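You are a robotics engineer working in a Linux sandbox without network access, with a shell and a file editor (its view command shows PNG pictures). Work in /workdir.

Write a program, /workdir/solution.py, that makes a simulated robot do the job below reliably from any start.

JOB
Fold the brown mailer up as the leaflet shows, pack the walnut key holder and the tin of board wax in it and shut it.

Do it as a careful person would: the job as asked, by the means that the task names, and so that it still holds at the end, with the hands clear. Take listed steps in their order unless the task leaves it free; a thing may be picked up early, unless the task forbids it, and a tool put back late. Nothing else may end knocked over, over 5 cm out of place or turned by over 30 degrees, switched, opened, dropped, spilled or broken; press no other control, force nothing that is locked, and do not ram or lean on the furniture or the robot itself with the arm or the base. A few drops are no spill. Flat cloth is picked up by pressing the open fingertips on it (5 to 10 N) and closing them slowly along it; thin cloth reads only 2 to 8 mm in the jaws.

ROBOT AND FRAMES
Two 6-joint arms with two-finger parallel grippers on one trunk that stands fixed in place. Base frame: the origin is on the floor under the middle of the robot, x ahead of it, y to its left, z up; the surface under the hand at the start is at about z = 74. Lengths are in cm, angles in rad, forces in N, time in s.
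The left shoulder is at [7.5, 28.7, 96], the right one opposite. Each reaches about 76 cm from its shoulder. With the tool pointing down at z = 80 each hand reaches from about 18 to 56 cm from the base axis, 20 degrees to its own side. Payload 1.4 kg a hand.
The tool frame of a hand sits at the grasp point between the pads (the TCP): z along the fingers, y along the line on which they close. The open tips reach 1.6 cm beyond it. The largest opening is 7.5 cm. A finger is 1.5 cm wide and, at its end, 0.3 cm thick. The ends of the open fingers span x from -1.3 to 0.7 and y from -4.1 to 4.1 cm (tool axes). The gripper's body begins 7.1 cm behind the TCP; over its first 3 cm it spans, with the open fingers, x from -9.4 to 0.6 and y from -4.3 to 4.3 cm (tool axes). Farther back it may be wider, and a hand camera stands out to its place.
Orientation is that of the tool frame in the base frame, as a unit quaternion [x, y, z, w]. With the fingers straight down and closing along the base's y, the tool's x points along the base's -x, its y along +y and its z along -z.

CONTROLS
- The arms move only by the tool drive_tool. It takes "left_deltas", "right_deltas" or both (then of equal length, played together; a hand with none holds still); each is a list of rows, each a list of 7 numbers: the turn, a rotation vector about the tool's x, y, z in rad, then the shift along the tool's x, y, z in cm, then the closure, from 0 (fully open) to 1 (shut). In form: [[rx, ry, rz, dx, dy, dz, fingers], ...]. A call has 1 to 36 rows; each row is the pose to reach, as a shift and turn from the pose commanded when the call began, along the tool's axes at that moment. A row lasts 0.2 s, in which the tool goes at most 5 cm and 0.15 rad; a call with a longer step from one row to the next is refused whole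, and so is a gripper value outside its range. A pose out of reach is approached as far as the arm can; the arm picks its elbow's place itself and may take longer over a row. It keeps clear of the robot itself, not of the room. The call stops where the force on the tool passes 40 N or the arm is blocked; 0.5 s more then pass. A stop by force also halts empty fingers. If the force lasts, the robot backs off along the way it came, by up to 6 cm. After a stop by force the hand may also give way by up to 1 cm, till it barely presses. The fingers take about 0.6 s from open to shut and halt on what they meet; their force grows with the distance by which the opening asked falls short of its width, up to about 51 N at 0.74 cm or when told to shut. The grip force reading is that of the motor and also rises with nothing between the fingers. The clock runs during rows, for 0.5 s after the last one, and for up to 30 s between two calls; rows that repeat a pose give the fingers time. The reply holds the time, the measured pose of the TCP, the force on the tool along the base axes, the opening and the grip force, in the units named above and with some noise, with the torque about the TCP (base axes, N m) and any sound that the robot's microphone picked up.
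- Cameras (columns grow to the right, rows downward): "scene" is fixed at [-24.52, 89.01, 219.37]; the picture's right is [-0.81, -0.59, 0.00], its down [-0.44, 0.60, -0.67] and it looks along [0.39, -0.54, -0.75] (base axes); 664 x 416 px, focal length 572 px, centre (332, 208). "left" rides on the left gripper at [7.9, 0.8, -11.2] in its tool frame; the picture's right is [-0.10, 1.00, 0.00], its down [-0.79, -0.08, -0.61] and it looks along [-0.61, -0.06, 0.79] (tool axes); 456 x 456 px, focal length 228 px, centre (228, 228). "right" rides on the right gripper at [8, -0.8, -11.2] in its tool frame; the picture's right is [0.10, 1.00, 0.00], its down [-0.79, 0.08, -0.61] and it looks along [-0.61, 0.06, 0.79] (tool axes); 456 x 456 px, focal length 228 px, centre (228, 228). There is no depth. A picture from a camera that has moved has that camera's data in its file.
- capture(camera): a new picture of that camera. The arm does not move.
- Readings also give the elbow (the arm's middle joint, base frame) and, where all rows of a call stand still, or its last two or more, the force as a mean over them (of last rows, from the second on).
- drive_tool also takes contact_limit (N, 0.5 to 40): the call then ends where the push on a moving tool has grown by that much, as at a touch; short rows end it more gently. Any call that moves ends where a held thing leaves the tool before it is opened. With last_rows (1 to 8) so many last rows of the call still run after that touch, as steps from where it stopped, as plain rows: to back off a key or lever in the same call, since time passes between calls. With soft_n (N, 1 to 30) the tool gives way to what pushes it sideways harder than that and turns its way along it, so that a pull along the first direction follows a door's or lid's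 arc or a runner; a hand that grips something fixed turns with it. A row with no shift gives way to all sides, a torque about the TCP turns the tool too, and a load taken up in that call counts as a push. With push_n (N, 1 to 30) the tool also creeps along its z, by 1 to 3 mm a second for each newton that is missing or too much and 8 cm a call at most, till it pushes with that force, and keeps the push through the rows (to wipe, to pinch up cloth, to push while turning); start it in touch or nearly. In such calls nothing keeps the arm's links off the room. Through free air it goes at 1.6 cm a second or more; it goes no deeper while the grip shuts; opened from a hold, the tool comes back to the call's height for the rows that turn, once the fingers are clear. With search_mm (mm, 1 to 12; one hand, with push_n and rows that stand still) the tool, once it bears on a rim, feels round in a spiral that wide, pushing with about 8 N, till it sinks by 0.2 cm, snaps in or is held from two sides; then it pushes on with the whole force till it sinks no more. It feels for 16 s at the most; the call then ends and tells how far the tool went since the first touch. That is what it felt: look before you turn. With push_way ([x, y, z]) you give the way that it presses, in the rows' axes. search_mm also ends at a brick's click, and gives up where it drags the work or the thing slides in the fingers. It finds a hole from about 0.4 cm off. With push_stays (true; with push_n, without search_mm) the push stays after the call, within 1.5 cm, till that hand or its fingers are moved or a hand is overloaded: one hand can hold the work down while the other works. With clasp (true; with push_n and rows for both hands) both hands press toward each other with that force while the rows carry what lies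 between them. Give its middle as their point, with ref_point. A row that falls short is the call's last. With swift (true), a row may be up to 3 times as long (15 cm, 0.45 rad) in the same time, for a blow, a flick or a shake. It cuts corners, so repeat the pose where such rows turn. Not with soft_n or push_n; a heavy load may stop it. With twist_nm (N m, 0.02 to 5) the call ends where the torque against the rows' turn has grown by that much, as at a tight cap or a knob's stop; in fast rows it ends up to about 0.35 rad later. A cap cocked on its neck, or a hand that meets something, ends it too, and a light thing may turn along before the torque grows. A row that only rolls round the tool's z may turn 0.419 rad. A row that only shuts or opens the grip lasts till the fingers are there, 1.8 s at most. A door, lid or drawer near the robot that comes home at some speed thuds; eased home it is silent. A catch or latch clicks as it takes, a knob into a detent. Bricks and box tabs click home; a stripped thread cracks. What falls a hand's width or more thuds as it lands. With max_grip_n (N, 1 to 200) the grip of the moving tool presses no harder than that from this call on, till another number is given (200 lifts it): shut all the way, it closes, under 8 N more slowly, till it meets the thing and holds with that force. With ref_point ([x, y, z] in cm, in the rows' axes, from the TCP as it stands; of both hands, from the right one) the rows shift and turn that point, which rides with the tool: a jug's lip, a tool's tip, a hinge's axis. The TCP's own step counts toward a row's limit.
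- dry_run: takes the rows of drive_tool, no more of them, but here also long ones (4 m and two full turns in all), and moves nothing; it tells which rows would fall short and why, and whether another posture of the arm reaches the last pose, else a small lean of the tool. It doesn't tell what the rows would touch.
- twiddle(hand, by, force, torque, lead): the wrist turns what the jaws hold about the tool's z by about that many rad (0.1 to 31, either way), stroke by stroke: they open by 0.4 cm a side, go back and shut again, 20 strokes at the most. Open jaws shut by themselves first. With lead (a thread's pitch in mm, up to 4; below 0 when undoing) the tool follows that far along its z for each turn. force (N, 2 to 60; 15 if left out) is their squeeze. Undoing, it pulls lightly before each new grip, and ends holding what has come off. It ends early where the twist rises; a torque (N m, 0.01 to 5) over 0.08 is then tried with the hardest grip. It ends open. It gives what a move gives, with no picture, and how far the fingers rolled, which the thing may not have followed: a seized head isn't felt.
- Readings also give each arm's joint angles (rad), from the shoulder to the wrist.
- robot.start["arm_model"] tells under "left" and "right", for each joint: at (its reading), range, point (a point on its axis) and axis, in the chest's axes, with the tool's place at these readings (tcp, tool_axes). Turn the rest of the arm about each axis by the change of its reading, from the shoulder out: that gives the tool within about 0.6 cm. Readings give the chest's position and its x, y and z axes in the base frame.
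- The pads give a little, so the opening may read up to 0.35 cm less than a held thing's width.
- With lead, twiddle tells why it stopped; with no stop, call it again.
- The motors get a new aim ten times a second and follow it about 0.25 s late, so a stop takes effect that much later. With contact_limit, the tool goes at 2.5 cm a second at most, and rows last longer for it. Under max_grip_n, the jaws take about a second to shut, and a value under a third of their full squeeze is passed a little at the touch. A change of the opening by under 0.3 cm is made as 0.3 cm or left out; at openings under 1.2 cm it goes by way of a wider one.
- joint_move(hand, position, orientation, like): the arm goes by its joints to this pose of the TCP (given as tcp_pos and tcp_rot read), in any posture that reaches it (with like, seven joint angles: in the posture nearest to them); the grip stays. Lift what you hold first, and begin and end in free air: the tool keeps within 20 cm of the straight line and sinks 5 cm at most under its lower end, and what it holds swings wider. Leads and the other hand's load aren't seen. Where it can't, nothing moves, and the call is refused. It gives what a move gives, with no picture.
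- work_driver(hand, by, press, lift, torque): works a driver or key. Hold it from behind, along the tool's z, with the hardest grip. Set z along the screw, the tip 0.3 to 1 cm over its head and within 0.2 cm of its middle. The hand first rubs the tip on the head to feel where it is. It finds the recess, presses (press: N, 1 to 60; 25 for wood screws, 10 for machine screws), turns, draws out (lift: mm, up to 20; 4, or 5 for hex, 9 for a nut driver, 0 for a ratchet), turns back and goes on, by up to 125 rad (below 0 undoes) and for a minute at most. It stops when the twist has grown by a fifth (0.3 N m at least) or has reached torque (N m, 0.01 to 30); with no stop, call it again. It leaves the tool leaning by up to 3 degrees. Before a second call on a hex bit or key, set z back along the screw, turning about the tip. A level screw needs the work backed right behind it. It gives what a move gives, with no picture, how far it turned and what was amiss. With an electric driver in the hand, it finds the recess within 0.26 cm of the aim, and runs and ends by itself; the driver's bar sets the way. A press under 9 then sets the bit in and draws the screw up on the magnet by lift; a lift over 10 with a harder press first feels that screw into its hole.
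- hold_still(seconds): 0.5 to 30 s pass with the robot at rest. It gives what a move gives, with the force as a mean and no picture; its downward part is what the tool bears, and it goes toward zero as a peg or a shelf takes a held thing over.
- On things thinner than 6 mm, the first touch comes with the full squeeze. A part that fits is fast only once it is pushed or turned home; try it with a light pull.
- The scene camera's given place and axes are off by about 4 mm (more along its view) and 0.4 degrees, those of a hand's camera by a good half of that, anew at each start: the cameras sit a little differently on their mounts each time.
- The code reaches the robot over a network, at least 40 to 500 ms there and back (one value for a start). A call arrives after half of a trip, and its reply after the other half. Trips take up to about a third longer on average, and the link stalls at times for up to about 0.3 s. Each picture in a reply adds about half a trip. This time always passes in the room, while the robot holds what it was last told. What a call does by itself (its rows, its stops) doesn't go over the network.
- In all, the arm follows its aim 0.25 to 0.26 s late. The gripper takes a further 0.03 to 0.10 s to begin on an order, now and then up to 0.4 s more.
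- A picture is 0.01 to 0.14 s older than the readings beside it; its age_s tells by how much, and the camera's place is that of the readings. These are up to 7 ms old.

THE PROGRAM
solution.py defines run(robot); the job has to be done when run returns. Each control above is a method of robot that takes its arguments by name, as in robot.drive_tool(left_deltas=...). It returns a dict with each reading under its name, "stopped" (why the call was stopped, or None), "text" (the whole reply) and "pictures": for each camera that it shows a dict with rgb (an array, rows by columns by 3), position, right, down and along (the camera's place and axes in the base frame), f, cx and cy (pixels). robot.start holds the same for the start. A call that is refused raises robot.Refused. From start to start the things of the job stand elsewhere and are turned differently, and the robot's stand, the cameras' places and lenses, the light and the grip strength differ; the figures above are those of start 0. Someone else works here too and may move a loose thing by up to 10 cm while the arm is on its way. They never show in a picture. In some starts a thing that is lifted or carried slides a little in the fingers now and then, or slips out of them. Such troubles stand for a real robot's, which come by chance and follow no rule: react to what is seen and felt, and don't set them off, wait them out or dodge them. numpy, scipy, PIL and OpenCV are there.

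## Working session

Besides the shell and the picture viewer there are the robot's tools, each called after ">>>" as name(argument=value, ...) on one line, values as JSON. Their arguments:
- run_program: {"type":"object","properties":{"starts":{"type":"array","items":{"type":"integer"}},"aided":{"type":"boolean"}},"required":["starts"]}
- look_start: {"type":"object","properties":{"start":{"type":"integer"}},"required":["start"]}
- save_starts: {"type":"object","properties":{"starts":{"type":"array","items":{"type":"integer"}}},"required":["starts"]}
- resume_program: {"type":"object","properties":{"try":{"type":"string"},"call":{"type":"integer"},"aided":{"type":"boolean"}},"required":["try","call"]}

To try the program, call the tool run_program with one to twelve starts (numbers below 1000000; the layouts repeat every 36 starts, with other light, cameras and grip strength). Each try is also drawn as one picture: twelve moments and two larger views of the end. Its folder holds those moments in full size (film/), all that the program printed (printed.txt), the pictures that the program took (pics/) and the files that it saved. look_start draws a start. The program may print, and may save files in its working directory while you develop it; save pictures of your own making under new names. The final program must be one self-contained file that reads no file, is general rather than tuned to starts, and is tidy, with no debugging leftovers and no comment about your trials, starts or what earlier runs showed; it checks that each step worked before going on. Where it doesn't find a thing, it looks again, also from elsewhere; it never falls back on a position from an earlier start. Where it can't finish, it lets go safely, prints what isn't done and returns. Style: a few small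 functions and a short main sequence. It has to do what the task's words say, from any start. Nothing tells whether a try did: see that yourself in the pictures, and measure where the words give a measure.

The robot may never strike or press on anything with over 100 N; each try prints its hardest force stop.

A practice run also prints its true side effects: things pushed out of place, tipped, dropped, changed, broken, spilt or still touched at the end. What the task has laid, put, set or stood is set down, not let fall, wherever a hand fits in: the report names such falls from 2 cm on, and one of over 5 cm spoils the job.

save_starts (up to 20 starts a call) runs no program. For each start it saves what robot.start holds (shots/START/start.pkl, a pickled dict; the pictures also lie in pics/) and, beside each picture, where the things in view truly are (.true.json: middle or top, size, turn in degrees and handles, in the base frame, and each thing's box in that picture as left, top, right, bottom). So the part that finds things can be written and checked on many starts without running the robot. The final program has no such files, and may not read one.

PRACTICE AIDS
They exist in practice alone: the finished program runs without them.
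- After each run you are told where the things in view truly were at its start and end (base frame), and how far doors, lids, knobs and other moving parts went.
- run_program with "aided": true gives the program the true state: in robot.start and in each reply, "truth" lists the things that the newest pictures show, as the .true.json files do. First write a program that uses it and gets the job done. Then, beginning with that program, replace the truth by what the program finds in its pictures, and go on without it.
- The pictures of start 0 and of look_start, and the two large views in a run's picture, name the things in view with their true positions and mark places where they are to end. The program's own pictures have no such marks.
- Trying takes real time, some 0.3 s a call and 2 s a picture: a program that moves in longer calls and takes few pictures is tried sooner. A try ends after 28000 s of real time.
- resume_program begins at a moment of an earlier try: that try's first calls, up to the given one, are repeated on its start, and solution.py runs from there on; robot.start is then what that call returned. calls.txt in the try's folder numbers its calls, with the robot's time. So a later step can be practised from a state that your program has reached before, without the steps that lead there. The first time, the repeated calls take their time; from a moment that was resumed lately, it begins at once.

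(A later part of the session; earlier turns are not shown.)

```bash
cd /workdir && cat src/g_fold.py
```

```text
# ---- Folding the walls

def tipped(mailer, degrees):
    """The mailer with its floor raised about the front crease."""
    return mailer.moved(spin=turn(mailer.way(1, 0, 0), degrees), about=mailer.at(0, -5.9, 0))


def leaning(hand, spot):
    """A tool that points down at the spot, leaning toward its shoulder, with the camera on that side."""
    home = (hand.pivots[1] - spot) * (1, 1, 0)
    return axes(-UP - np.tan(np.radians(np.interp(np.linalg.norm(home), (26, 36, 42, 56), (8, 23, 23, 37)))) * unit(home), home)


def slide_blank(cell, goal):
    """Press both hands on the flat blank and slide it a stroke nearer to the goal."""
    mailer, middle = cell.mailer, vec(0, 5, 0.15)
    shift = 1.15 * (goal.at(*middle) - mailer.at(*middle))  # more than is needed, as the fingertips slip
    spin = np.clip(1.5 * wrapped(goal.yaw - mailer.yaw), -60, 60)
    across, press = bearing(90 - spin / 2), -6 * UP
    spots = {hand: mailer.at(*middle) - 10.5 * hand.side * across for hand in cell.hands.values()}
    cell.move({hand: [swing(hand, dict(at=spot + 7 * UP, tool=leaning(hand, spot)), 0), dict(at=spot + 1.5 * UP)]
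               for hand, spot in spots.items()})
    cell.move({hand: [dict(at=spot, rows=3), dict(push=press, rows=2)] for hand, spot in spots.items()})
    states = [mailer.moved(shift * min(2 * k, 1), turn(UP, spin * k ** 2), mailer.at(*middle)) for k in np.linspace(0, 1, 13)]
    ways = {hand: [state.at(*mailer.axes.T @ (spot - mailer.place)) for state in states] for hand, spot in spots.items()}
    cell.move({hand: [dict(at=spot, tool=leaning(hand, spot), push=press + 4 * unit(spot - last + 0.001), rows=2)
                      for last, spot in zip(way, way[1:])] for hand, way in ways.items()}, 5)
    cell.move({hand: [dict(at=hand.pose()[0], rows=2), dict(at=hand.pose()[0] + 3 * UP, rows=3), dict(at=hand.pose()[0] + 7 * UP, gap=7.5)]
               for hand in spots})  # fingers that opened in a slit would lift the blank
    cell.mailer = mailer.moved(0.8 * shift, turn(UP, 0.6 * spin), mailer.at(*middle))
    cell.look(2, 8)


def pinch_up_front(cell):
    """Press one finger on the front crease, pinch the wall's edge with the other and roll the wall off the table."""
    hand, mailer = cell.left, cell.mailer
    tool, crease = axes(mailer.way(0, 0.035, -1), mailer.way(-1, 0, 0)), mailer.way(-1, 0, 0)
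    inner, press = np.sign(tool[:, 1] @ mailer.way(0, 1, 0)), -24 * UP
    cell.move({hand: [dict(at=mailer.at(-4, -5.7, 3), tool=tool, point=(0, inner * 3.5, 1.6), gap=7, rows=5)]}, max_grip_n=200)
    cell.look()
    cell.move({hand: [dict(at=mailer.at(-4, -5.7, 0.6))]}, 1)
    cell.settle(hand)
    cell.move({hand: [dict(at=mailer.at(-4, -5.7, 0.15), rows=3), dict(point=(0, inner * 2, 1.6), push=press, rows=8)]}, 0.5)
    cell.move({hand: [dict(gap=0, at=hand.aimed()[0] + mailer.way(0, 0.25, 0), push=press, rows=2)]}, max_grip_n=16)
    cell.move({hand: [dict(point=(0, inner * (hand.width / 2 + 0.1), 1.6), push=press, rows=3),
                      dict(tool=turn(crease, 6) @ tool, push=press)]}, 1)
    cell.move({hand: [dict(tool=turn(crease, 32) @ tool, push=press)]}, 1, max_grip_n=10)
    cell.move({hand: [dict(gap=7.5, rows=4), dict(at=hand.aimed()[0] + mailer.way(0, -3, 5))]}, max_grip_n=200)
    hand.trim = np.zeros(6)
    cell.mailer = mailer.bent('front', 10)
    cell.look(0.7, 2, creases={'front': 6})


def pin(cell, hand, u, v, azimuth, lean, gap):
    """Press both open fingertips on the floor, the hand leaning to its own side."""
    pose, force = dict(at=cell.mailer.at(u, v, 0.15), tool=slanted(cell.mailer, hand.side, azimuth, lean), point=(0.6, 0, 1.6)), 18
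    cell.move({hand: [swing(hand, backed(pose, 11), gap), backed(pose, 1.5)]})
    cell.move({hand: [pose, dict(push=-force * UP, rows=5)]}, 0.7)


def unpin(cell, hand):
    at, tool = hand.aimed()
    cell.move({hand: [dict(rows=4), dict(at=at - 9 * tool[:, 2])]})


def scoop_front(cell):
    """Slide one finger under the edge of the front wall, raise the wall on it and close on it."""
    hand, mailer = cell.left, cell.mailer
    tool = hold_pose(mailer.bent('front', 58), face_grip('front', -1, 0, 0, 118, -90))['tool']

    def under(angle, depth):
        """The lower finger lies this deep under the wall's edge."""
        wall = mailer.bent('front', angle)
        lift = wall.frame('front')[0] @ vec(0, 4, (11 + 0.35 * angle) / 6)
        return dict(at=wall.on('front', -3.5, -12.2, -0.15) + depth * mailer.bent('front', 58).frame('front')[0][:, 1], push=lift)

    lower = -np.sign(tool[2, 1])
    before = dict(at=under(mailer['front'], 0)['at'] + mailer.way(0, -1.4, 0.4), tool=tool, point=(0.6, lower * 2, 1.6))
    cell.move({hand: [swing(hand, above(backed(before, 1), 3), 4), before]})
    pin(cell, cell.right, 7, 0, -50, 38, 4.5)
    cell.look(creases={'front': 2})
    mailer, rest = cell.mailer, cell.mailer['front']
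    depth = min((6.3 * np.sin(np.radians(rest)) - 0.16) / np.sin(np.radians(58)), 2.6)
    start = under(rest, depth)['at']
    cell.move({hand: [dict(at=start + mailer.way(0, -1.5, 0.15))]}, 1)
    cell.settle(hand)
    cell.move({hand: [dict(at=start + mailer.way(0, -1, 0)), dict(at=start + mailer.way(0, 0.4, 0))]}, 0.4)
    cell.note('under', hand)
    cell.move({hand: [under(a, np.interp(a, (10, 40, 58), (depth, depth + 0.3, 2.9))) for a in sweep(rest, 58, 5)]}, 0.7)
    cell.mailer = mailer.bent('front', 55)
    cell.look(creases={'front': 8})
    cell.note('raised', hand)
    cell.move({hand: [dict(gap=0, point=(0.6, lower * 0.15, 1.6), push=hand.push, rows=5)]})
    shut(cell, hand, 'front')


def crease_front(cell):
    """Bend the held front wall far over, so that it stays up, and learn how much of a bend the card keeps."""
    hand, flat = cell.left, cell.mailer.laid()
    carry(cell, [flat.bent('front', a) for a in sweep(flat['front'], 145)], 7)
    cell.mailer = flat.bent('front', 138)
    cell.look(1, 3, 0.3, {'front': 6})
    bent, flat = cell.mailer['front'], cell.mailer.laid()
    cell.note('bent', hand)
    carry(cell, [flat.bent('front', a) for a in sweep(bent, rest_angle(cell, bent))])
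    set_down(cell, cell.benched(-55, 3, cell.bench[1] - 2))
    let_go(cell, hand)
    stand_by(cell, hand)
    cell.look(1, 3, 0.1, {'front': 9})
    cell.keeps = np.clip(cell.mailer['front'] / (bent - FOLD_GIVES), 0.56, 0.78)


def fold_front(cell, hand):
    """Slide the blank to the working place, get hold of its front wall and crease that."""
    goal = cell.benched(-55, 4)
    for _ in range(16):
        if np.linalg.norm(cell.mailer.place - goal.place) < 2.5 and abs(wrapped(cell.mailer.yaw - goal.yaw)) < 7:
            break
        slide_blank(cell, goal)
        cell.note('slid')
    else:
        raise Stuck('the blank does not slide')
    cell.move({cell.right: [lookout(cell.right, cell.mailer.place, elevation=34, distance=52)]})
    for _ in range(4):
        if cell.mailer['front'] < 8:
            pinch_up_front(cell)
            cell.note('pinch')
    if cell.mailer['front'] < 8:
        raise Stuck('the front wall stays flat')
    scoop_front(cell)
    unpin(cell, cell.right)
    stand_by(cell, cell.right)
    set_down(cell, cell.benched(-55, 4))
    cell.look(1, 3, 0.1, {'front': 4})
    note_hold(cell, hand, 'front')
    crease_front(cell)


def pitch(mailer):
    return np.degrees(np.arcsin(mailer.axes[2, 1]))


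def take_back_ear(cell):
    """Hold the blank off the table by its front wall, and grip its left back ear."""
    ear, flat = ('back ear', -1), cell.mailer.laid()
    aloft = tipped(cell.benched(-48, 3, min(cell.bench[1] + 2, 14)).bent('front', flat['front'] - 40), 10).moved(4 * UP)
    carry(cell, [flat.moved(2 * UP)] + between(flat.moved(2 * UP), aloft))
    for _ in range(3):
        cell.look(0.5, 2, 0.5, {'back': 2}, {'front': 10})
        cell.note('lifted', cell.right)
        if abs(pitch(cell.mailer) - 11) < 4:
            break
        carry(cell, [tipped(cell.mailer, 11 - pitch(cell.mailer))])
    _, spot, facing = face_grip(ear, -1, 12.8, 9.3, -143, 90)
    fork(cell, cell.left, (ear, spot - 0.9 * UP, turn((0, 1, 0), 25) @ facing), 4.5)
    cell.note('forked', cell.left)
    cell.mailer = cell.mailer.bent(ear, 25).hung('front', cell.mailer['front'] + 8)
    shut(cell, cell.left, ear, lift=0.3, creases={ear: 6, 'back': 4}, hung={'front': 7})
    cell.note('ear', cell.left)
    carry(cell, between(cell.mailer, tipped(cell.mailer.laid().bent('back', 0).bent('front', 65), 22)))
    let_go(cell, cell.right, back=4.5)
    stand_by(cell, cell.right)
    cell.mailer = cell.mailer.bent('front', flat['front'] - 15)
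    cell.look(1, 3, 0.7, {'front': 6, 'back': 4, ear: 5})


def crease_back(cell, hand, most):
    """Bend the back wall far over by its held ear, and let it come back upright."""
    ear, start = ('back ear', -1), cell.mailer.laid()

    def state(angle):
        swung = start.moved(spin=turn(UP, np.interp(angle, (40, 130), (0, -74 - start.yaw))), about=start.at(-9.8, -5.9, 0))
        raised = tipped(swung, np.interp(angle, (0, 50, 90, 130), (22, 8, 5, 0)))
        return raised.bent('back', angle).bent(ear, np.interp(angle, (0, 40, 100, 160), (25, 20, 0, -33)))

    for part in ((0, 70), (70, most)):
        carry(cell, [state(a) for a in sweep(*part)], 5)
        cell.look(1, 3, 0.7, {'back': 7, 'lid': 2, ear: 6})
        cell.note('back', hand)
    bent, flat = cell.mailer['back'], cell.mailer.laid()
    carry(cell, between(flat, tipped(cell.benched(-86), 2).bent('back', rest_angle(cell, bent)).bent(ear, -10)))
    let_go(cell, hand)
    stand_by(cell, hand)
    cell.look(1, 3, 0.2, {'back': 7, 'lid': 3, ear: 7, ('back ear', 1): 7, ('wing', -1): 5})


def fold_back(cell, hand):
    """Hand the blank over from its front wall to a back ear, and crease the back wall."""
    take(cell, cell.right, face_grip('front', 1, 3, -9.5, 122, -90))
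    take_back_ear(cell)
    crease_back(cell, hand, min(bend_for(cell, 89), 163))


def stand_front(cell, hand):
    """Push the front wall over once more, so that it stands upright."""
    bring(cell, hand, cell.benched(-86))
    pin(cell, cell.left, -6.5, 1.2, -4, 40, 0)
    push_over(cell, hand, 'front', 19, {0: (6, -10.5, -50, 24, -60)}, 91, others={('front ear', side): 18 for side in (1, -1)})


def for_sides(cell, y=None):
    """The mailer laid so far out that a wrist has room between it and the trunk."""
    return cell.benched(-90, max(41.5 - cell.bench[0], 0), y)


def turn_ears_in(cell, hand):
    """Push in both ears at the hand's side, while the other hand holds the front wall."""
    back_way = {0: (13.4, 8.9, 0, 55, 90), 60: (13.4, 8.4, 0, 55, 90), 100: (13.4, 7.9, -40, 55, 90), 140: (13.4, 7.4, -40, 55, 90)}
    front_way = {0: (13.8, -8.6, -22, 45, 0), 90: (13.8, -8.2, -22, 45, 0), 148: (13.8, -7.8, 0, 45, 0)}
    hold_front(cell, cell.other(hand))
    bear_down(cell, cell.benched(-105 if hand is cell.right else -90))
    push_over(cell, hand, ('back ear', hand.side), 6, back_way, 83)
    if hand is cell.right:
        stand_by(cell, hand)
        bear_down(cell, for_sides(cell))
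    push_over(cell, hand, ('front ear', hand.side), 6, front_way, 83)


def hold_front(cell, hand, heading=128):
    take(cell, hand, face_grip('front', hand.side, 5.5 - (heading - 128) / 9, -9.7, heading, -90))


def bear_down(cell, goal):
    """Slide the mailer to a place by its front wall, and press it on the table there."""
    carry(cell, between(cell.mailer, goal.bent('front', 88)), 1)
    carry(cell, [cell.mailer], 8)
    cell.look(1, 3, 0.1, {'front': 4})


def bring(cell, hand, goal, within=3.5):
    """Slide the mailer to a place, unless it lies near it already."""
    if np.linalg.norm(cell.mailer.place - goal.place) > within or abs(wrapped(cell.mailer.yaw - goal.yaw)) > 3 * within:
        hold_front(cell, hand)
        bear_down(cell, goal)
        let_go(cell, hand)
        stand_by(cell, hand)


def rolled(mailer, side, outer, over):
    """With a side wall raised by one angle and its inner half bent over by another."""
    return mailer.bent(('outer', side), outer).bent(('top', side), over / 2).bent(('inner', side), over / 2)


def round_wall(state, side, pitch=None, gap=0.0, depth=4.2, height=None, lean=25, v=-1):
    """The step that sets the upper finger on a side's inner wall; the other is a gap below it, or on the outer wall."""
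    upper = state.on(('inner', side), side * (16.8 + depth), v, -CARD / 2)
    if height:
        across = upper - state.on(('outer', side), side * (9.82 + height), v, -CARD / 2)
        gap, across = np.linalg.norm(across), unit(across)
    else:
        across = state.way(-side * np.sin(np.radians(pitch)), 0, np.cos(np.radians(pitch)))
    back = state.way(0, 1, 0)
    tool = axes(side * np.cross(across, back) + np.tan(np.radians(lean)) * back, -back)
    return dict(at=upper - across * max(gap / 2, 0.3), tool=tool, point=TIP, gap=gap)


def hold_back_ear(cell, hand):
    """Grip a back ear and press it on the floor, which stands the back wall upright."""
    take(cell, hand, face_grip(('back ear', hand.side), hand.side, 12.4, 8.7, -137, 90))
    carry(cell, between(cell.mailer, cell.mailer.laid().bent('back', 90).bent(('back ear', hand.side), 88)), 3)
    carry(cell, [cell.mailer.bent('back', 92)], 8)
    cell.look(0.5, 2, 0.1, {'front': 4, 'back': 5})


def hold_side(cell, hand):
    """Grip a finished side wall from above."""
    panel, spot, facing = face_grip(('outer', hand.side), hand.side, 13, -1, 155, 90)
    take(cell, hand, (panel, spot + WALL / 2 * UP, facing))
    carry(cell, between(cell.mailer, for_sides(cell)), 1)
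    cell.look(0.5, 2, 0.1, {'back': 4})


def raise_side(cell, hand):
    """Tilt the mailer by the other hand, and bring the shut fingers under the side wall."""
    side, flat = hand.side, cell.mailer.laid()
    tilted = flat.moved(spin=turn(flat.way(0, -side, 0), 10), about=flat.at(-9.8 * side, 0, 0))
    tilted = tilted.bent(('outer', -side), flat['outer', -side] + 10 * (flat['outer', -side] < 45))
    under = dict(round_wall(flat, side, 28), at=flat.at(21 * side, -1, 1.6))
    cell.move({hand: [swing(hand, backed(above(under, 1.5), 9), 0)]})
    carry(cell, between(flat, tilted), 4)
    cell.mailer = tilted.bent(('outer', side), flat['outer', side] - 4)
    cell.look(0.5, 1.5, 0.5, {('outer', side): 3, ('outer', -side): 3, 'back': 3})
    cell.note('tilted')
    outside = dict(under, at=under['at'] + flat.way(4 * side, 0, 0.5))
    cell.move({hand: [outside, under, round_wall(rolled(flat, side, 20, 10), side, 28)]}, 1.5)
    carry(cell, between(cell.mailer.bent(('outer', side), 0), flat), 8)
    cell.mailer = rolled(flat, side, max(flat['outer', side], 20), 12)
    cell.look(0.5, 1.5, 0.1, {('outer', side): 8, ('top', side): 4, ('inner', side): 4, 'back': 3})
    cell.note('raised', hand)


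def stand_side(cell, hand):
    """Swing a side wall up, opening the fingers on the way so that the lower one comes behind its outer half.

    While the wall shoves the ears aside they push close to its top crease, which else would give way."""
    side, flat = hand.side, cell.mailer.laid()
    way = ((20, 0, 2.5, 14), (24, 0, 0.8, 12), (32, 0, 0.6, 12), (40, 0, 0.8, 12),
           (50, 3.3, 2.2, 20), (60, 6, 2.4, 25), (70, 7.3, 2.4, 25), (80, 7.3, 2.4, 25))
    cell.move({hand: [dict(round_wall(rolled(flat, side, a, 0.4 * a), side, 27, gap, depth, lean=lean), rows=2)
                      for a, gap, depth, lean in way]}, 1.5)
    cell.mailer = rolled(flat, side, 80, 12)


def stand_sprung_side(cell, hand):
    """Swing up a side wall that has sprung open, with the lower finger behind its outer half."""
    side, flat = hand.side, cell.mailer.laid()
    tool = round_wall(flat, side, 30)['tool']
    lower = TIP - vec(0, 3.75, 0) * np.sign(tool[2, 1])
    steps = [dict(at=rolled(flat, side, a, 0).on(('outer', side), 13.6 * side, -1, -CARD), tool=tool, point=lower, rows=2)
             for a in sweep(flat['outer', side] - 15, 88)]
    approach(cell, hand, steps[0], 7.5, 6)
    cell.move({hand: steps}, 1.5)
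    cell.mailer = rolled(flat, side, 85, 104)


def roll_side(cell, hand, sprung):
    """Roll a side wall's inner half over between the fingers, pressing its top flat on the way."""
    side, flat = hand.side, cell.mailer.laid()

    def step(angle):
        depth, height = np.interp(angle, (55, 90, 150), (4.6, 3.9, 4.8)), np.interp(angle, (25, 55, 90, 150), (4.2, 3.4, 2, 1.6))
        if sprung and angle < 120:  # its inner half gives nothing to push against
            return dict(round_wall(rolled(flat, side, 92, angle + 25), side, depth=3, height=3.3), rows=2)
        push = -np.interp(angle, (40, 90), (0, 4)) * UP
        return dict(round_wall(rolled(flat, side, 90, angle), side, depth=depth, height=height), push=push, rows=2)

    on_top = round_wall(rolled(flat, side, 90, 170).bent(('inner', side), 40), side, depth=2.3, height=2.2)
    flatten = [dict(on_top, push=-force * UP, rows=5) for force in (4, 14)]
    cell.move({hand: [step(a) for a in sweep(45 if sprung else 15, 95)] + flatten + [step(a) for a in sweep(120, 150)]}, 1.5)
    cell.see('rolled', hand)


def squeeze_side(cell, hand):
    """Squeeze a rolled wall's halves together, and press its top with the palm till the tabs click into their slots.

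    The fingers rise as they shut, which lifts the tabs over the floor."""
    side, flat = hand.side, cell.mailer.laid()

    def astride(gap, height, rows=4):
        return dict(round_wall(flat, side, 89, lean=50), at=flat.at((10.05 - max(gap, 1) / 2) * side, 2.3, height), gap=gap, rows=rows)

    cell.clicked = False
    cell.move({hand: [astride(3.3, 2.6)]}, 1.5)
    cell.see('open', hand)
    cell.move({hand: [astride(3.3, 2.9, 2), astride(2.3, 3.2, 1), astride(1.6, 3.5, 1), astride(0, 4.3, 3)]}, 1.5)
    cell.see('shut', hand)
    cell.move({hand: [dict(rows=2)]}, max_grip_n=3)
    for force in (10, 18, 26):
        if not cell.clicked:
            cell.move({hand: [dict(astride(0, 1.7), push=-force * UP)]}, 1.5)
            cell.see('pressed', hand)
    cell.mailer = rolled(cell.mailer, side, 90, 180)
    note_lock(cell, hand)
    let_go(cell, hand, 4, 4, 5)
    cell.look(0.5, 1.5, 0.1, {('outer', side): 35})
    cell.note('squeezed', hand)
    if cell.mailer['outer', side] < 75:
        cell.mailer = rolled(cell.mailer, side, 50, 90)
        raise Stuck('the side wall has sprung back')


def seat_side(cell, hand):
    """Press on the top of a rolled wall till its tabs have clicked home."""
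    for v, most in ((-0.5, 22), (1.5, 28), (-1, 28)):
        pose = dict(round_wall(for_sides(cell), hand.side, 36), at=cell.mailer.laid().at(8 * hand.side, v, 6.3))
        cell.move({hand: [dict(at=hand.aimed()[0] + 3 * UP, gap=0), swing(hand, above(pose, 5), 0), above(pose, 2)]})
        cell.move({hand: [dict(pose, push=-force * UP, rows=4) for force in (4, 12, most, most)]}, 1)
        cell.move({hand: [dict(rows=3), dict(at=pose['at'] + 6 * UP)]})
        note_lock(cell, hand)
        if locked(cell, hand):
            return
    raise Stuck('the tabs do not click home')


def note_lock(cell, hand):
    if cell.clicked:
        cell.fasten(*[(name, hand.side) for name in ('outer', 'top', 'inner', 'front ear', 'back ear')])


def locked(cell, hand):
    return ('outer', hand.side) in cell.fast


def fold_side(cell, hand):
    """Fold and lock a side wall. Till the first is locked, the other hand has to hold the back wall up."""
    holder = cell.other(hand)
    first = not locked(cell, holder)
    bring(cell, holder, for_sides(cell))
    (hold_back_ear if first else hold_side)(cell, holder)
    sprung = cell.mailer['outer', hand.side] > 35 and cell.mailer['inner', hand.side] > 25
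    if not sprung:
        raise_side(cell, hand)
    if first:  # an upright back wall would jam the rising side wall with its ear, and then rub on its end
        carry(cell, between(cell.mailer, cell.mailer.bent('back', 80)), 5, (0, 5.9))
    (stand_sprung_side if sprung else stand_side)(cell, hand)
    cell.look(1, 5, 0.1, {**{(name, hand.side): 5 for name in ('outer', 'top', 'inner')}, 'back': 2, ('back ear', holder.side): 6})
    cell.note('stood', hand)
    carry(cell, [cell.mailer.bent('back', 87) if first else cell.mailer], 6, first and (0, 5.9))
    roll_side(cell, hand, sprung)
    squeeze_side(cell, hand)
    if not first and cell.bench[1] > MIDDLE + 4:
        stand_by(cell, hand)
        carry(cell, between(cell.mailer, for_sides(cell, MIDDLE)), 1)
        cell.look(1, 3)
    seat_side(cell, hand)
```

View /workdir/runs/115_start62/film.png

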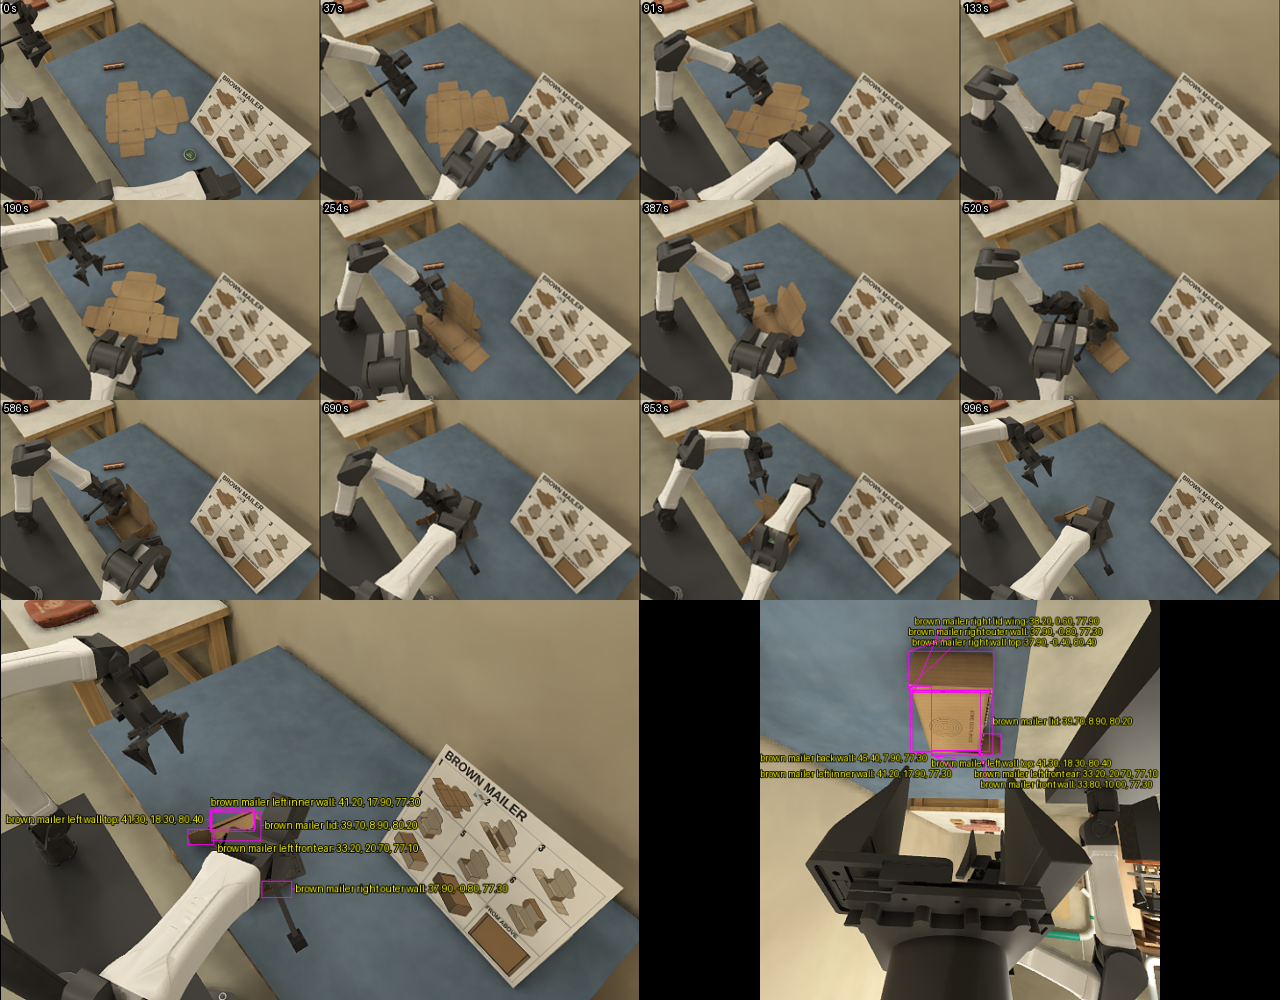

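```bash
cd /workdir && cat src/e_cell.py src/f_moves.py
```

```text
# ---- Moving and looking

STATE = {'mailer': slice(0, 22), 'left': slice(22, 40), 'right': slice(40, 58), 'scene': slice(58, 64)}
ARM_DOUBT = [0.012, 0.012, 0.012, 0.025, 0.025, 0.06] + [0.25] * 3 + [0.003] * 3 + [0.7, 0.4, 0.2, 0.002, 0.006, 0.002]
PICTURE_DOUBT = vec(0.06, 0.06, 0.06, 0.003, 0.003, 0.003)


class Cell:
    """The robot, and what its pictures have told of the mailer and of its own errors."""

    def __init__(self, robot):
        self.robot = robot
        self.hands = {name: Hand(robot.start, name) for name in ('left', 'right')}
        self.left, self.right = self.hands.values()
        self.scene_errors, self.mailer, self.table = np.zeros(6), Mailer(42, 6, 0), None
        self.wares = dict(zip(self.hands.values(), wares()))
        self.bench = vec(42, 8)  # where the mailer is worked on
        self.clicked = False
        self.fast = []  # the creases that the locked side walls hold square
        self.keeps = 0.68  # the share of a hard bend that the creases keep
        self.doubt = np.diag(np.r_[np.full(22, 1e-4), ARM_DOUBT, ARM_DOUBT, [0.5] * 3, [0.007] * 3] ** 2)

    def other(self, hand):
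        return self.left if hand is self.right else self.right

    def benched(self, yaw, ahead=0.0, y=None):
        """The mailer laid at the working place, or farther ahead, or at another y."""
        return self.mailer.laid(self.bench[0] + ahead, self.bench[1] if y is None else y, yaw)

    def move(self, steps, speed=3.0, **options):
        """Take each hand of the dict through its steps, all at the same time."""
        plans = {hand: hand.plan(way, speed) for hand, way in steps.items()}
        plans = {hand: rows + rows[-1:] * 2 for hand, rows in plans.items()}
        while plans:
            count = min(max(map(len, plans.values())), 36)
            deltas = {hand.name + '_deltas': hand.deltas((rows + rows[-1:] * count)[:count]) for hand, rows in plans.items()}
            reply = self.robot.drive_tool(**deltas, **options)
            for hand in self.hands.values():
                hand.read(reply)
            self.clicked |= 'click' in str(reply.get('heard'))
            let_slip = re.search(r'row (\d+) \((\w+) hand\): the held thing left', reply['stopped'] or '')
            fell_short = re.search(r'\w+ hand out of reach.*?row (\d+).*', reply['text'])
            if let_slip and not self.hands[let_slip[2]].hold:
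                plans = {hand: hand.resumed(plans.get(hand, [])[int(let_slip[1]):]) for hand in self.hands.values()}
            elif reply['stopped']:
                for hand in self.hands.values():
                    hand.halted(hand.joints)
                raise Stuck(reply['stopped'])
            elif fell_short:
                for hand, rows in plans.items():
                    hand.halted(rows[:int(fell_short[1])][-1][0])
                raise Stuck(fell_short[0])
            else:
                plans = {hand: rows[count:] for hand, rows in plans.items() if rows[count:]}

    def anchor(self, hand):
        """Send a free hand's aim anew, in absolute terms."""
        place, tool = hand.sent
        reply = self.robot.joint_move(hand=hand.name, position=place.tolist(), orientation=Rotation.from_matrix(tool).as_quat().tolist(),
                                      like=np.insert(hand.sent_joints, 2, 0).tolist())
        hand.read(reply)
        hand.adrift = False

    def settle(self, hand, rounds=2, near=0.08):
        """Make up for what friction and weight leave between a free hand and its aim."""
        for _ in range(rounds):
            miss = hand.aim - hand.actual(hand.joints)
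            if np.linalg.norm(hand.jacobian(hand.aim, hand.point)[:3] @ miss) < near:
                break
            hand.trim = hand.trim + miss
            self.move({hand: [{}]})

    def unsure(self, place=0.0, yaw=0.0, lift=0.0, creases={}, hung={}):
        """Admit that the mailer may have moved, its creases have bent, or its floor has swung about them (cm, degrees)."""
        spread = np.zeros(len(self.doubt))
        spread[:6] = place, place, lift, lift / 8, lift / 8, np.radians(yaw)
        for name, degrees in creases.items():
            spread[5 + NAMES.index(name)] = np.radians(degrees)
        self.doubt += np.diag(spread ** 2)
        for name, degrees in hung.items():
            (point, axis), way = self.mailer.hinge(name), np.zeros(len(self.doubt))
            way[:6], way[5 + NAMES.index(name)] = np.r_[np.cross(axis, point - self.mailer.place), -axis], 1
            self.doubt += np.outer(way, way) * np.radians(degrees) ** 2

    def fasten(self, *creases):
        """Take these creases to be square from now on."""
        for name in creases:
            self.mailer, index = self.mailer.bent(name, 90), 5 + NAMES.index(name)
            self.doubt[index] = self.doubt[:, index] = 1e-8 * (np.arange(len(self.doubt)) == index)
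        self.fast += creases

    def picture(self, camera):
        """A new view, with a function that gives its camera's true pose by what is known of the errors."""
        view = View(self.robot.capture(camera=camera)['pictures'][camera])
        eye, facing = view.eye, view.axes
        if camera == 'scene':
            view.locate = lambda: (eye + self.scene_errors[:3], rot(self.scene_errors[3:]) @ facing, np.eye(6))
        else:
            hand = self.hands[camera]
            tool = facing @ hand.mount[1].T
            joints = hand.solve(eye - tool @ hand.mount[0], tool, hand.joints)[0]
            view.locate = lambda: hand.camera(joints)
        view.camera, (view.eye, view.axes, _) = camera, view.locate()
        return view

    def correct(self, step):
        self.mailer.shift(step[STATE['mailer']])
        self.scene_errors += step[STATE['scene']]
        for name, hand in self.hands.items():
            hand.errors = hand.errors + step[STATE[name]]

    def fit(self, views, rounds=(30, 20, 12, 8, 5, 3, 2, 2)):
        """Correct the mailer and the cameras, within their doubts, till its outline lies on the views' edges."""
        size = len(self.doubt)
        doubt = np.diag(np.r_[np.zeros(size), np.tile(PICTURE_DOUBT ** 2, len(views))])
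        doubt[:size, :size] = self.doubt
        prior, moved = np.linalg.inv(doubt), np.zeros(len(doubt))
        for limit in rounds:
            slopes, offsets = [np.zeros((0, len(doubt)))], [[]]
            for view, own in zip(views, np.arange(size, len(doubt)).reshape(-1, 6)):
                eye, facing, by_errors = view.locate()
                view.eye, view.axes = eye + moved[own[:3]], rot(moved[own[3:]]) @ facing
                points, pixels, normals, panels, behind = self.mailer.edges(view)
                if len(points):
                    rows = np.zeros((len(points), len(doubt)))
                    rows[:, STATE['mailer']], rows[:, own] = self.mailer.slopes(view, points, normals, panels)
                    rows[:, STATE[view.camera]] = rows[:, own] @ by_errors
                    spread = np.clip(1.5 * np.sqrt(np.sum(rows @ doubt * rows, 1)), 2, limit)
                    offset, found = best_offsets(edge_scores(view, pixels, normals, behind, 2 * limit), spread)
                    slopes.append(rows[found])
                    offsets.append(offset[found])
            slopes, offsets, step = np.vstack(slopes), np.concatenate(offsets), np.zeros(len(doubt))
            for scale in np.geomspace(limit, max(limit / 6, 0.6), 6):
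                weighted = slopes.T * (0.15 / scale ** 2 / (1 + ((offsets - slopes @ step) / scale) ** 2) ** 2)
                step = np.linalg.solve(weighted @ slopes + prior, weighted @ offsets - prior @ moved)
            self.correct(step)
            moved += step
        self.doubt = np.linalg.inv(weighted @ slopes + prior)[:size, :size]

    def find_fingertips(self, view):
        """Learn how a hand's camera sits on its mount from where it shows the open fingertips."""
        hand = self.hands[view.camera]
        for side in (1, -1):
            sight = vec(0.52, side * (hand.width / 2 + 0.23), 1.57) - hand.mount[0] - hand.errors[6:9]
            facing = rot(hand.errors[9:12]) @ hand.mount[1]
            x, y, depth = sight @ facing
            guess = view.centre + view.focal * vec(x, y) / depth
            seen = fingertip_pixel(view, guess)
            grad, slope = view.focal / depth * vec((1, 0, -x / depth), (0, 1, -y / depth)) @ facing.T, np.zeros((2, len(self.doubt)))
            slope[:, STATE[hand.name]][:, 6:12] = np.hstack([-grad, grad @ skew(sight)])
            sureness = np.linalg.inv(slope @ self.doubt @ slope.T + 0.6 * np.eye(2))
            if seen is not None and (seen - guess) @ sureness @ (seen - guess) < 12:
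                gain = self.doubt @ slope.T @ sureness
                self.correct(gain @ (seen - guess))
                self.doubt -= gain @ slope @ self.doubt

    def scan(self, views, span, expected, creases, hung):
        """Set each very doubtful crease to the angle that the views bear out best; the largest change."""
        before = self.mailer.angles
        for change, doubts in ((Mailer.hung, hung), (Mailer.bent, creases)):
            for name in [name for name in doubts if doubts[name] > 6]:
                angles = np.r_[self.mailer[name], expected[name] + np.arange(-2.5 * doubts[name], 2.5 * doubts[name] + 1, 3)]
                angles = angles.clip(None, 95 if name[0] == 'outer' else 180)
                guesses = [change(self.mailer, name, angle) for angle in angles]
                if name[0] == 'inner':  # the two creases along a wall's top bend alike
                    guesses = [guess.bent(('top', name[1]), guess[name]) for guess in guesses]
                support = [sum(guess.support(view, span) for view in views) for guess in guesses]
                self.mailer = guesses[np.argmax(support - 1.5 * ((angles - expected[name]) / doubts[name]) ** 2)]
        return np.abs(self.mailer.angles - before).max()

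    def match(self, views, place, yaw, lift, creases, hung):
        """Fit the mailer to the views; how well it then agrees with them."""
        expected, doubt = self.mailer.moved(), self.doubt
        creases = {name: degrees for name, degrees in creases.items() if name not in self.fast}
        for again in range(3):
            if self.scan(views, 2 if again else 5, expected, creases, hung) < 4 and again:
                break
            self.doubt = doubt.copy()
            self.unsure(place, yaw, lift, *({name: min(degrees, 6) for name, degrees in doubts.items()} for doubts in (creases, hung)))
            self.fit(views)
        agreed, denied = self.verdict = sum(map(self.mailer.agreement, views))
        return agreed / (agreed + denied + 8)

    def belief(self):
        return self.mailer.moved(), self.doubt.copy(), self.scene_errors.copy(), self.left.errors, self.right.errors

    def believe(self, belief):
        self.mailer, self.doubt, self.scene_errors, self.left.errors, self.right.errors = copy.deepcopy(belief)

    def best_match(self, views, guesses, *doubts):
        """Fit the mailer from one guess after the other, till it agrees well with the views."""
        expected, tried = self.belief(), []
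        for guess in guesses:
            self.believe(expected)
            self.mailer = guess(self.mailer)
            tried.append((self.match(views, *doubts), self.belief()))
            if tried[-1][0] > 0.72:
                return
        share, best = max(tried, key=lambda one: one[0])
        self.believe(best if share > 0.5 else expected)
        if share <= 0.5:
            raise Stuck('the mailer is not to be seen where it should be')

    def search(self, views):
        """Find the mailer anywhere on the table, however it is turned."""
        guesses = [lambda mailer, some=some: mailer.laid(42, 6, 0).sought(some, 26, 180, 2).sought(some, 2, 6, 1)
                   for some in [views] + [[view] for view in views]]
        self.best_match(views, guesses, 2.5, 5, 0.05, {}, {})

    def look(self, place=0.5, yaw=1.5, lift=0.05, creases={}, hung={}):
        """Find the mailer in new pictures: near where it should be, else farther off, with the scene camera too."""
        views, expected = [self.picture(camera) for camera in self.hands], self.belief()
        if self.match(views, place, yaw, lift, creases, hung) <= 0.72:
            views.append(self.picture('scene'))
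            self.believe(expected)
            guesses = [lambda mailer, far=far: mailer.sought(views, *far, 1) for far in ((0, 0), (4, 18), (12, 45))]
            self.best_match(views, guesses, 1, 3, max(lift, 0.3), {**dict.fromkeys(NAMES[1:], 3), **creases}, hung)
        if np.linalg.norm(self.mailer.place - expected[0].place) > 2.5 + 2 * place and not any(hand.hold for hand in self.hands.values()):
            raise Stuck('the mailer has moved')
        return views
# ---- Holding, carrying and bending the card

FOLD_GIVES = 17  # degrees that a crease bends without keeping any of it
FOLD_SPRING = 0.0175  # N cm per degree, for each cm of a crease


def rest_angle(cell, bent):
    """The angle to which a crease springs back from this bend."""
    return cell.keeps * (bent - FOLD_GIVES)


def bend_for(cell, rest):
    return FOLD_GIVES + rest / cell.keeps


def sweep(first, last, step=10):
    return first + (last - first) * shares(abs(last - first) / step)


def face_grip(panel, side, u, v, heading, camera):
    """A hold on a panel by its faces, given as for the right side of the flat mailer.

    The fingertips lie at u, v and point along the heading; the camera stands at +90 or -90 degrees to it."""
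    mirror = vec(side, 1, 1)
    return panel, vec(u, v, 0) * mirror, axes(bearing(heading) * mirror, bearing(heading + camera) * mirror)


def hold_pose(mailer, hold):
    spin, shift = mailer.frame(hold[0])
    return dict(at=spin @ hold[1] + shift, tool=spin @ hold[2], point=TIP)


def backed(pose, distance):
    return dict(pose, at=pose['at'] - distance * pose['tool'][:, 2])


def above(pose, height):
    return dict(pose, at=pose['at'] + height * UP)


def swing(hand, pose, gap):
    """A step by the joints to a pose."""
    joints = hand.posture(pose['at'], pose['tool'], pose.get('point', TIP))
    if joints is None:
        raise Stuck(f'the {hand.name} hand does not reach {np.round(pose["at"], 1)}')
    return dict(joints=joints, point=pose.get('point', TIP), gap=gap)


def lookout(hand, target, azimuth=105, elevation=38, distance=42):
    """A step to a pose at the hand's own side from which its camera sees the target clear of the fingers."""
    azimuth *= -hand.side
    tool = axes(-bearing(azimuth, elevation + 15), bearing(azimuth))
    return swing(hand, dict(at=target + distance * bearing(azimuth, elevation), tool=tool, point=hand.mount[0]), 7.5)


def stand_by(cell, *hands):
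    cell.move({hand: [lookout(hand, cell.mailer.at(0, 0, 3))] for hand in hands})


def shut(cell, hand, panel, **doubts):
    """Close the fingers on a panel and note how they hold it."""
    cell.move({hand: [dict(gap=0, point=TIP, rows=4)]}, max_grip_n=200)
    if hand.width < 0.12:
        raise Stuck(f'the {hand.name} hand missed the {panel}')
    cell.look(**{'creases': {panel: 5}, **doubts})
    note_hold(cell, hand, panel)


def note_hold(cell, hand, panel):
    """Note where and how the shut fingers lie on a panel."""
    (spin, shift), (at, tool) = cell.mailer.frame(panel), hand.pose(TIP)
    spot, facing = spin.T @ (at - shift) * (1, 1, 0) + WALL / 2 * (panel[0] == 'outer') * UP, spin.T @ tool * vec(1, 1, 0)[:, None]
    hand.hold = panel, spot, axes(facing[:, 2], facing[:, 0])


def fork(cell, hand, hold, gap):
    """Bring the open fingers round a panel."""
    pose = hold_pose(cell.mailer, hold)
    cell.move({hand: [swing(hand, above(backed(pose, 6), 3), gap), backed(pose, 5)]}, max_grip_n=200)
    cell.look(creases={hold[0]: 2})
    cell.move({hand: [hold_pose(cell.mailer, hold)]}, 1.5)
    cell.settle(hand, 1, 0.2)


def take(cell, hand, hold, gap=3.5):
    fork(cell, hand, hold, gap)
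    shut(cell, hand, hold[0])


def carry(cell, states, press=0.0, spot=None):
    """Move what the hands hold as it moves through these states, pressing down at the fingers or at a spot of the floor."""

    def step(hand, state):
        pose = hold_pose(state, hand.hold)
        at = state.at(*spot, 0) if spot else pose['at']
        return dict(pose, at=at, point=TIP + (at - pose['at']) @ pose['tool'], push=-press * UP)

    cell.move({hand: [step(hand, state) for state in states] for hand in cell.hands.values() if hand.hold}, 2.0)
    cell.mailer = states[-1].moved()


def let_go(cell, hand, gap=3.5, back=7.0, rise=0.0):
    at, tool = hand.pose(TIP)
    hand.hold = None
    cell.move({hand: [dict(at=at, tool=tool, point=TIP, rows=2), dict(gap=gap, rows=3), dict(at=at - back * tool[:, 2] + rise * UP)]}, 2.0)
    hand.trim = np.zeros(6)


def between(first, last):
    """States of the mailer that lead from one to another."""
    spin, bend = rotvec(last.axes @ first.axes.T), last.angles - first.angles
    states = []
    for k in shares(max(np.linalg.norm(spin) / 0.15, np.abs(bend).max() / 10)):
        states.append(first.moved((last.place - first.place) * k, rot(spin * k)))
        states[-1].angles = first.angles + bend * k
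    return states


def set_down(cell, goal):
    """Carry the mailer, just off the table, to a place on it."""
    lifted = cell.mailer.moved(1.5 * UP)
    carry(cell, [lifted] + between(lifted, goal.moved(1.5 * UP)) + [goal])


def slanted(mailer, side, azimuth, lean, roll=0):
    """A tool that leans from the vertical toward the azimuth (as for the right side), its camera on that side too."""
    mirror = vec(side, 1, 1)
    return mailer.axes @ axes(-bearing(azimuth, 90 - lean) * mirror, bearing(azimuth, -lean) * mirror) @ turn(UP, side * roll)


def behind_panel(cell, state, panel, spot, tool, length, rest):
    """The step that sets the shut fingertips on a panel's outer face and bears its crease's spring."""
    normal, (point, axis) = state.frame(panel)[0][:, 2], state.hinge(panel)
    touch = state.on(panel, *spot, 0)
    strain = max(state[panel] - max(rest, rest_angle(cell, state[panel])), 0)
    force = length * FOLD_SPRING * strain / np.linalg.norm(np.cross(axis, touch - point))
    return dict(at=touch - normal * (CARD / 2 + np.abs(normal @ tool) @ (0.6, 0.3, 0)), tool=tool, point=TIP, push=force * normal)


def approach(cell, hand, pose, gap, distance=8, aside=0):
    """Swing to a place back from a pose, and go in along the fingers."""
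    far = backed(pose, distance)
    outside = dict(far, at=far['at'] + cell.mailer.way(2 * hand.side, -aside, 1))
    cell.move({hand: [swing(hand, outside, gap), far, backed(pose, 2)]}, max_grip_n=200)


def press_home(cell, hand, step, way, most=22):
    """Press harder till the fingertips have come as far along the way as the step asks."""
    for _ in range(3):
        miss = step['at'] - hand.pose()[0]
        if miss @ way < 0.25 or np.linalg.norm(hand.push) > most:
            break
        cell.move({hand: [dict(push=hand.push + 3.5 * miss * min(1, 2 / np.linalg.norm(miss)), rows=2)]})


def push_over(cell, hand, panel, length, way, goal, limit=165, others={}):
    """Bend a crease with the shut fingertips, so far that it comes to rest near the goal.

    The way gives, for some angles of the crease, the spot to push on and the tool's slant, as for the right side."""
    most = min(bend_for(cell, goal), limit)
    for _ in range(4):
        start, rest = cell.mailer, cell.mailer[panel]

        def step(angle):
            u, v, *slant = [np.interp(angle, list(way), part) for part in zip(*way.values())]
            return behind_panel(cell, start.bent(panel, angle), panel, (hand.side * u, v), slanted(start, hand.side, *slant), length, rest)

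        if rest > goal - 7:
            return
        sprung = max(rest, rest_angle(cell, most))
        approach(cell, hand, step(rest - 26), 0, aside=8 * (PANELS[panel][1][1] >= 0 and PANELS[panel][0] != 'front'))
        there, back = [step(a) for a in sweep(rest - 36, most)], [step(a) for a in sweep(most, sprung - 15, 20)]
        cell.move({hand: there}, 1.5)
        press_home(cell, hand, there[-1], start.bent(panel, most).frame(panel)[0][:, 2])
        cell.move({hand: back + [backed(back[-1], 7)]}, 1.5)
        cell.mailer = start.bent(panel, (rest + 2 * sprung) / 3)
        cell.look(0.3, 1.5, creases={PANELS[panel][0]: 7, panel: max((sprung - rest) / 3, 7), **others})
        cell.note('rest')
        most = min(most + np.clip((goal - cell.mailer[panel]) / cell.keeps, 0, 15), limit + 12)
    if cell.mailer[panel] < goal - 12:
        raise Stuck(f'the {panel} does not stay bent')
```

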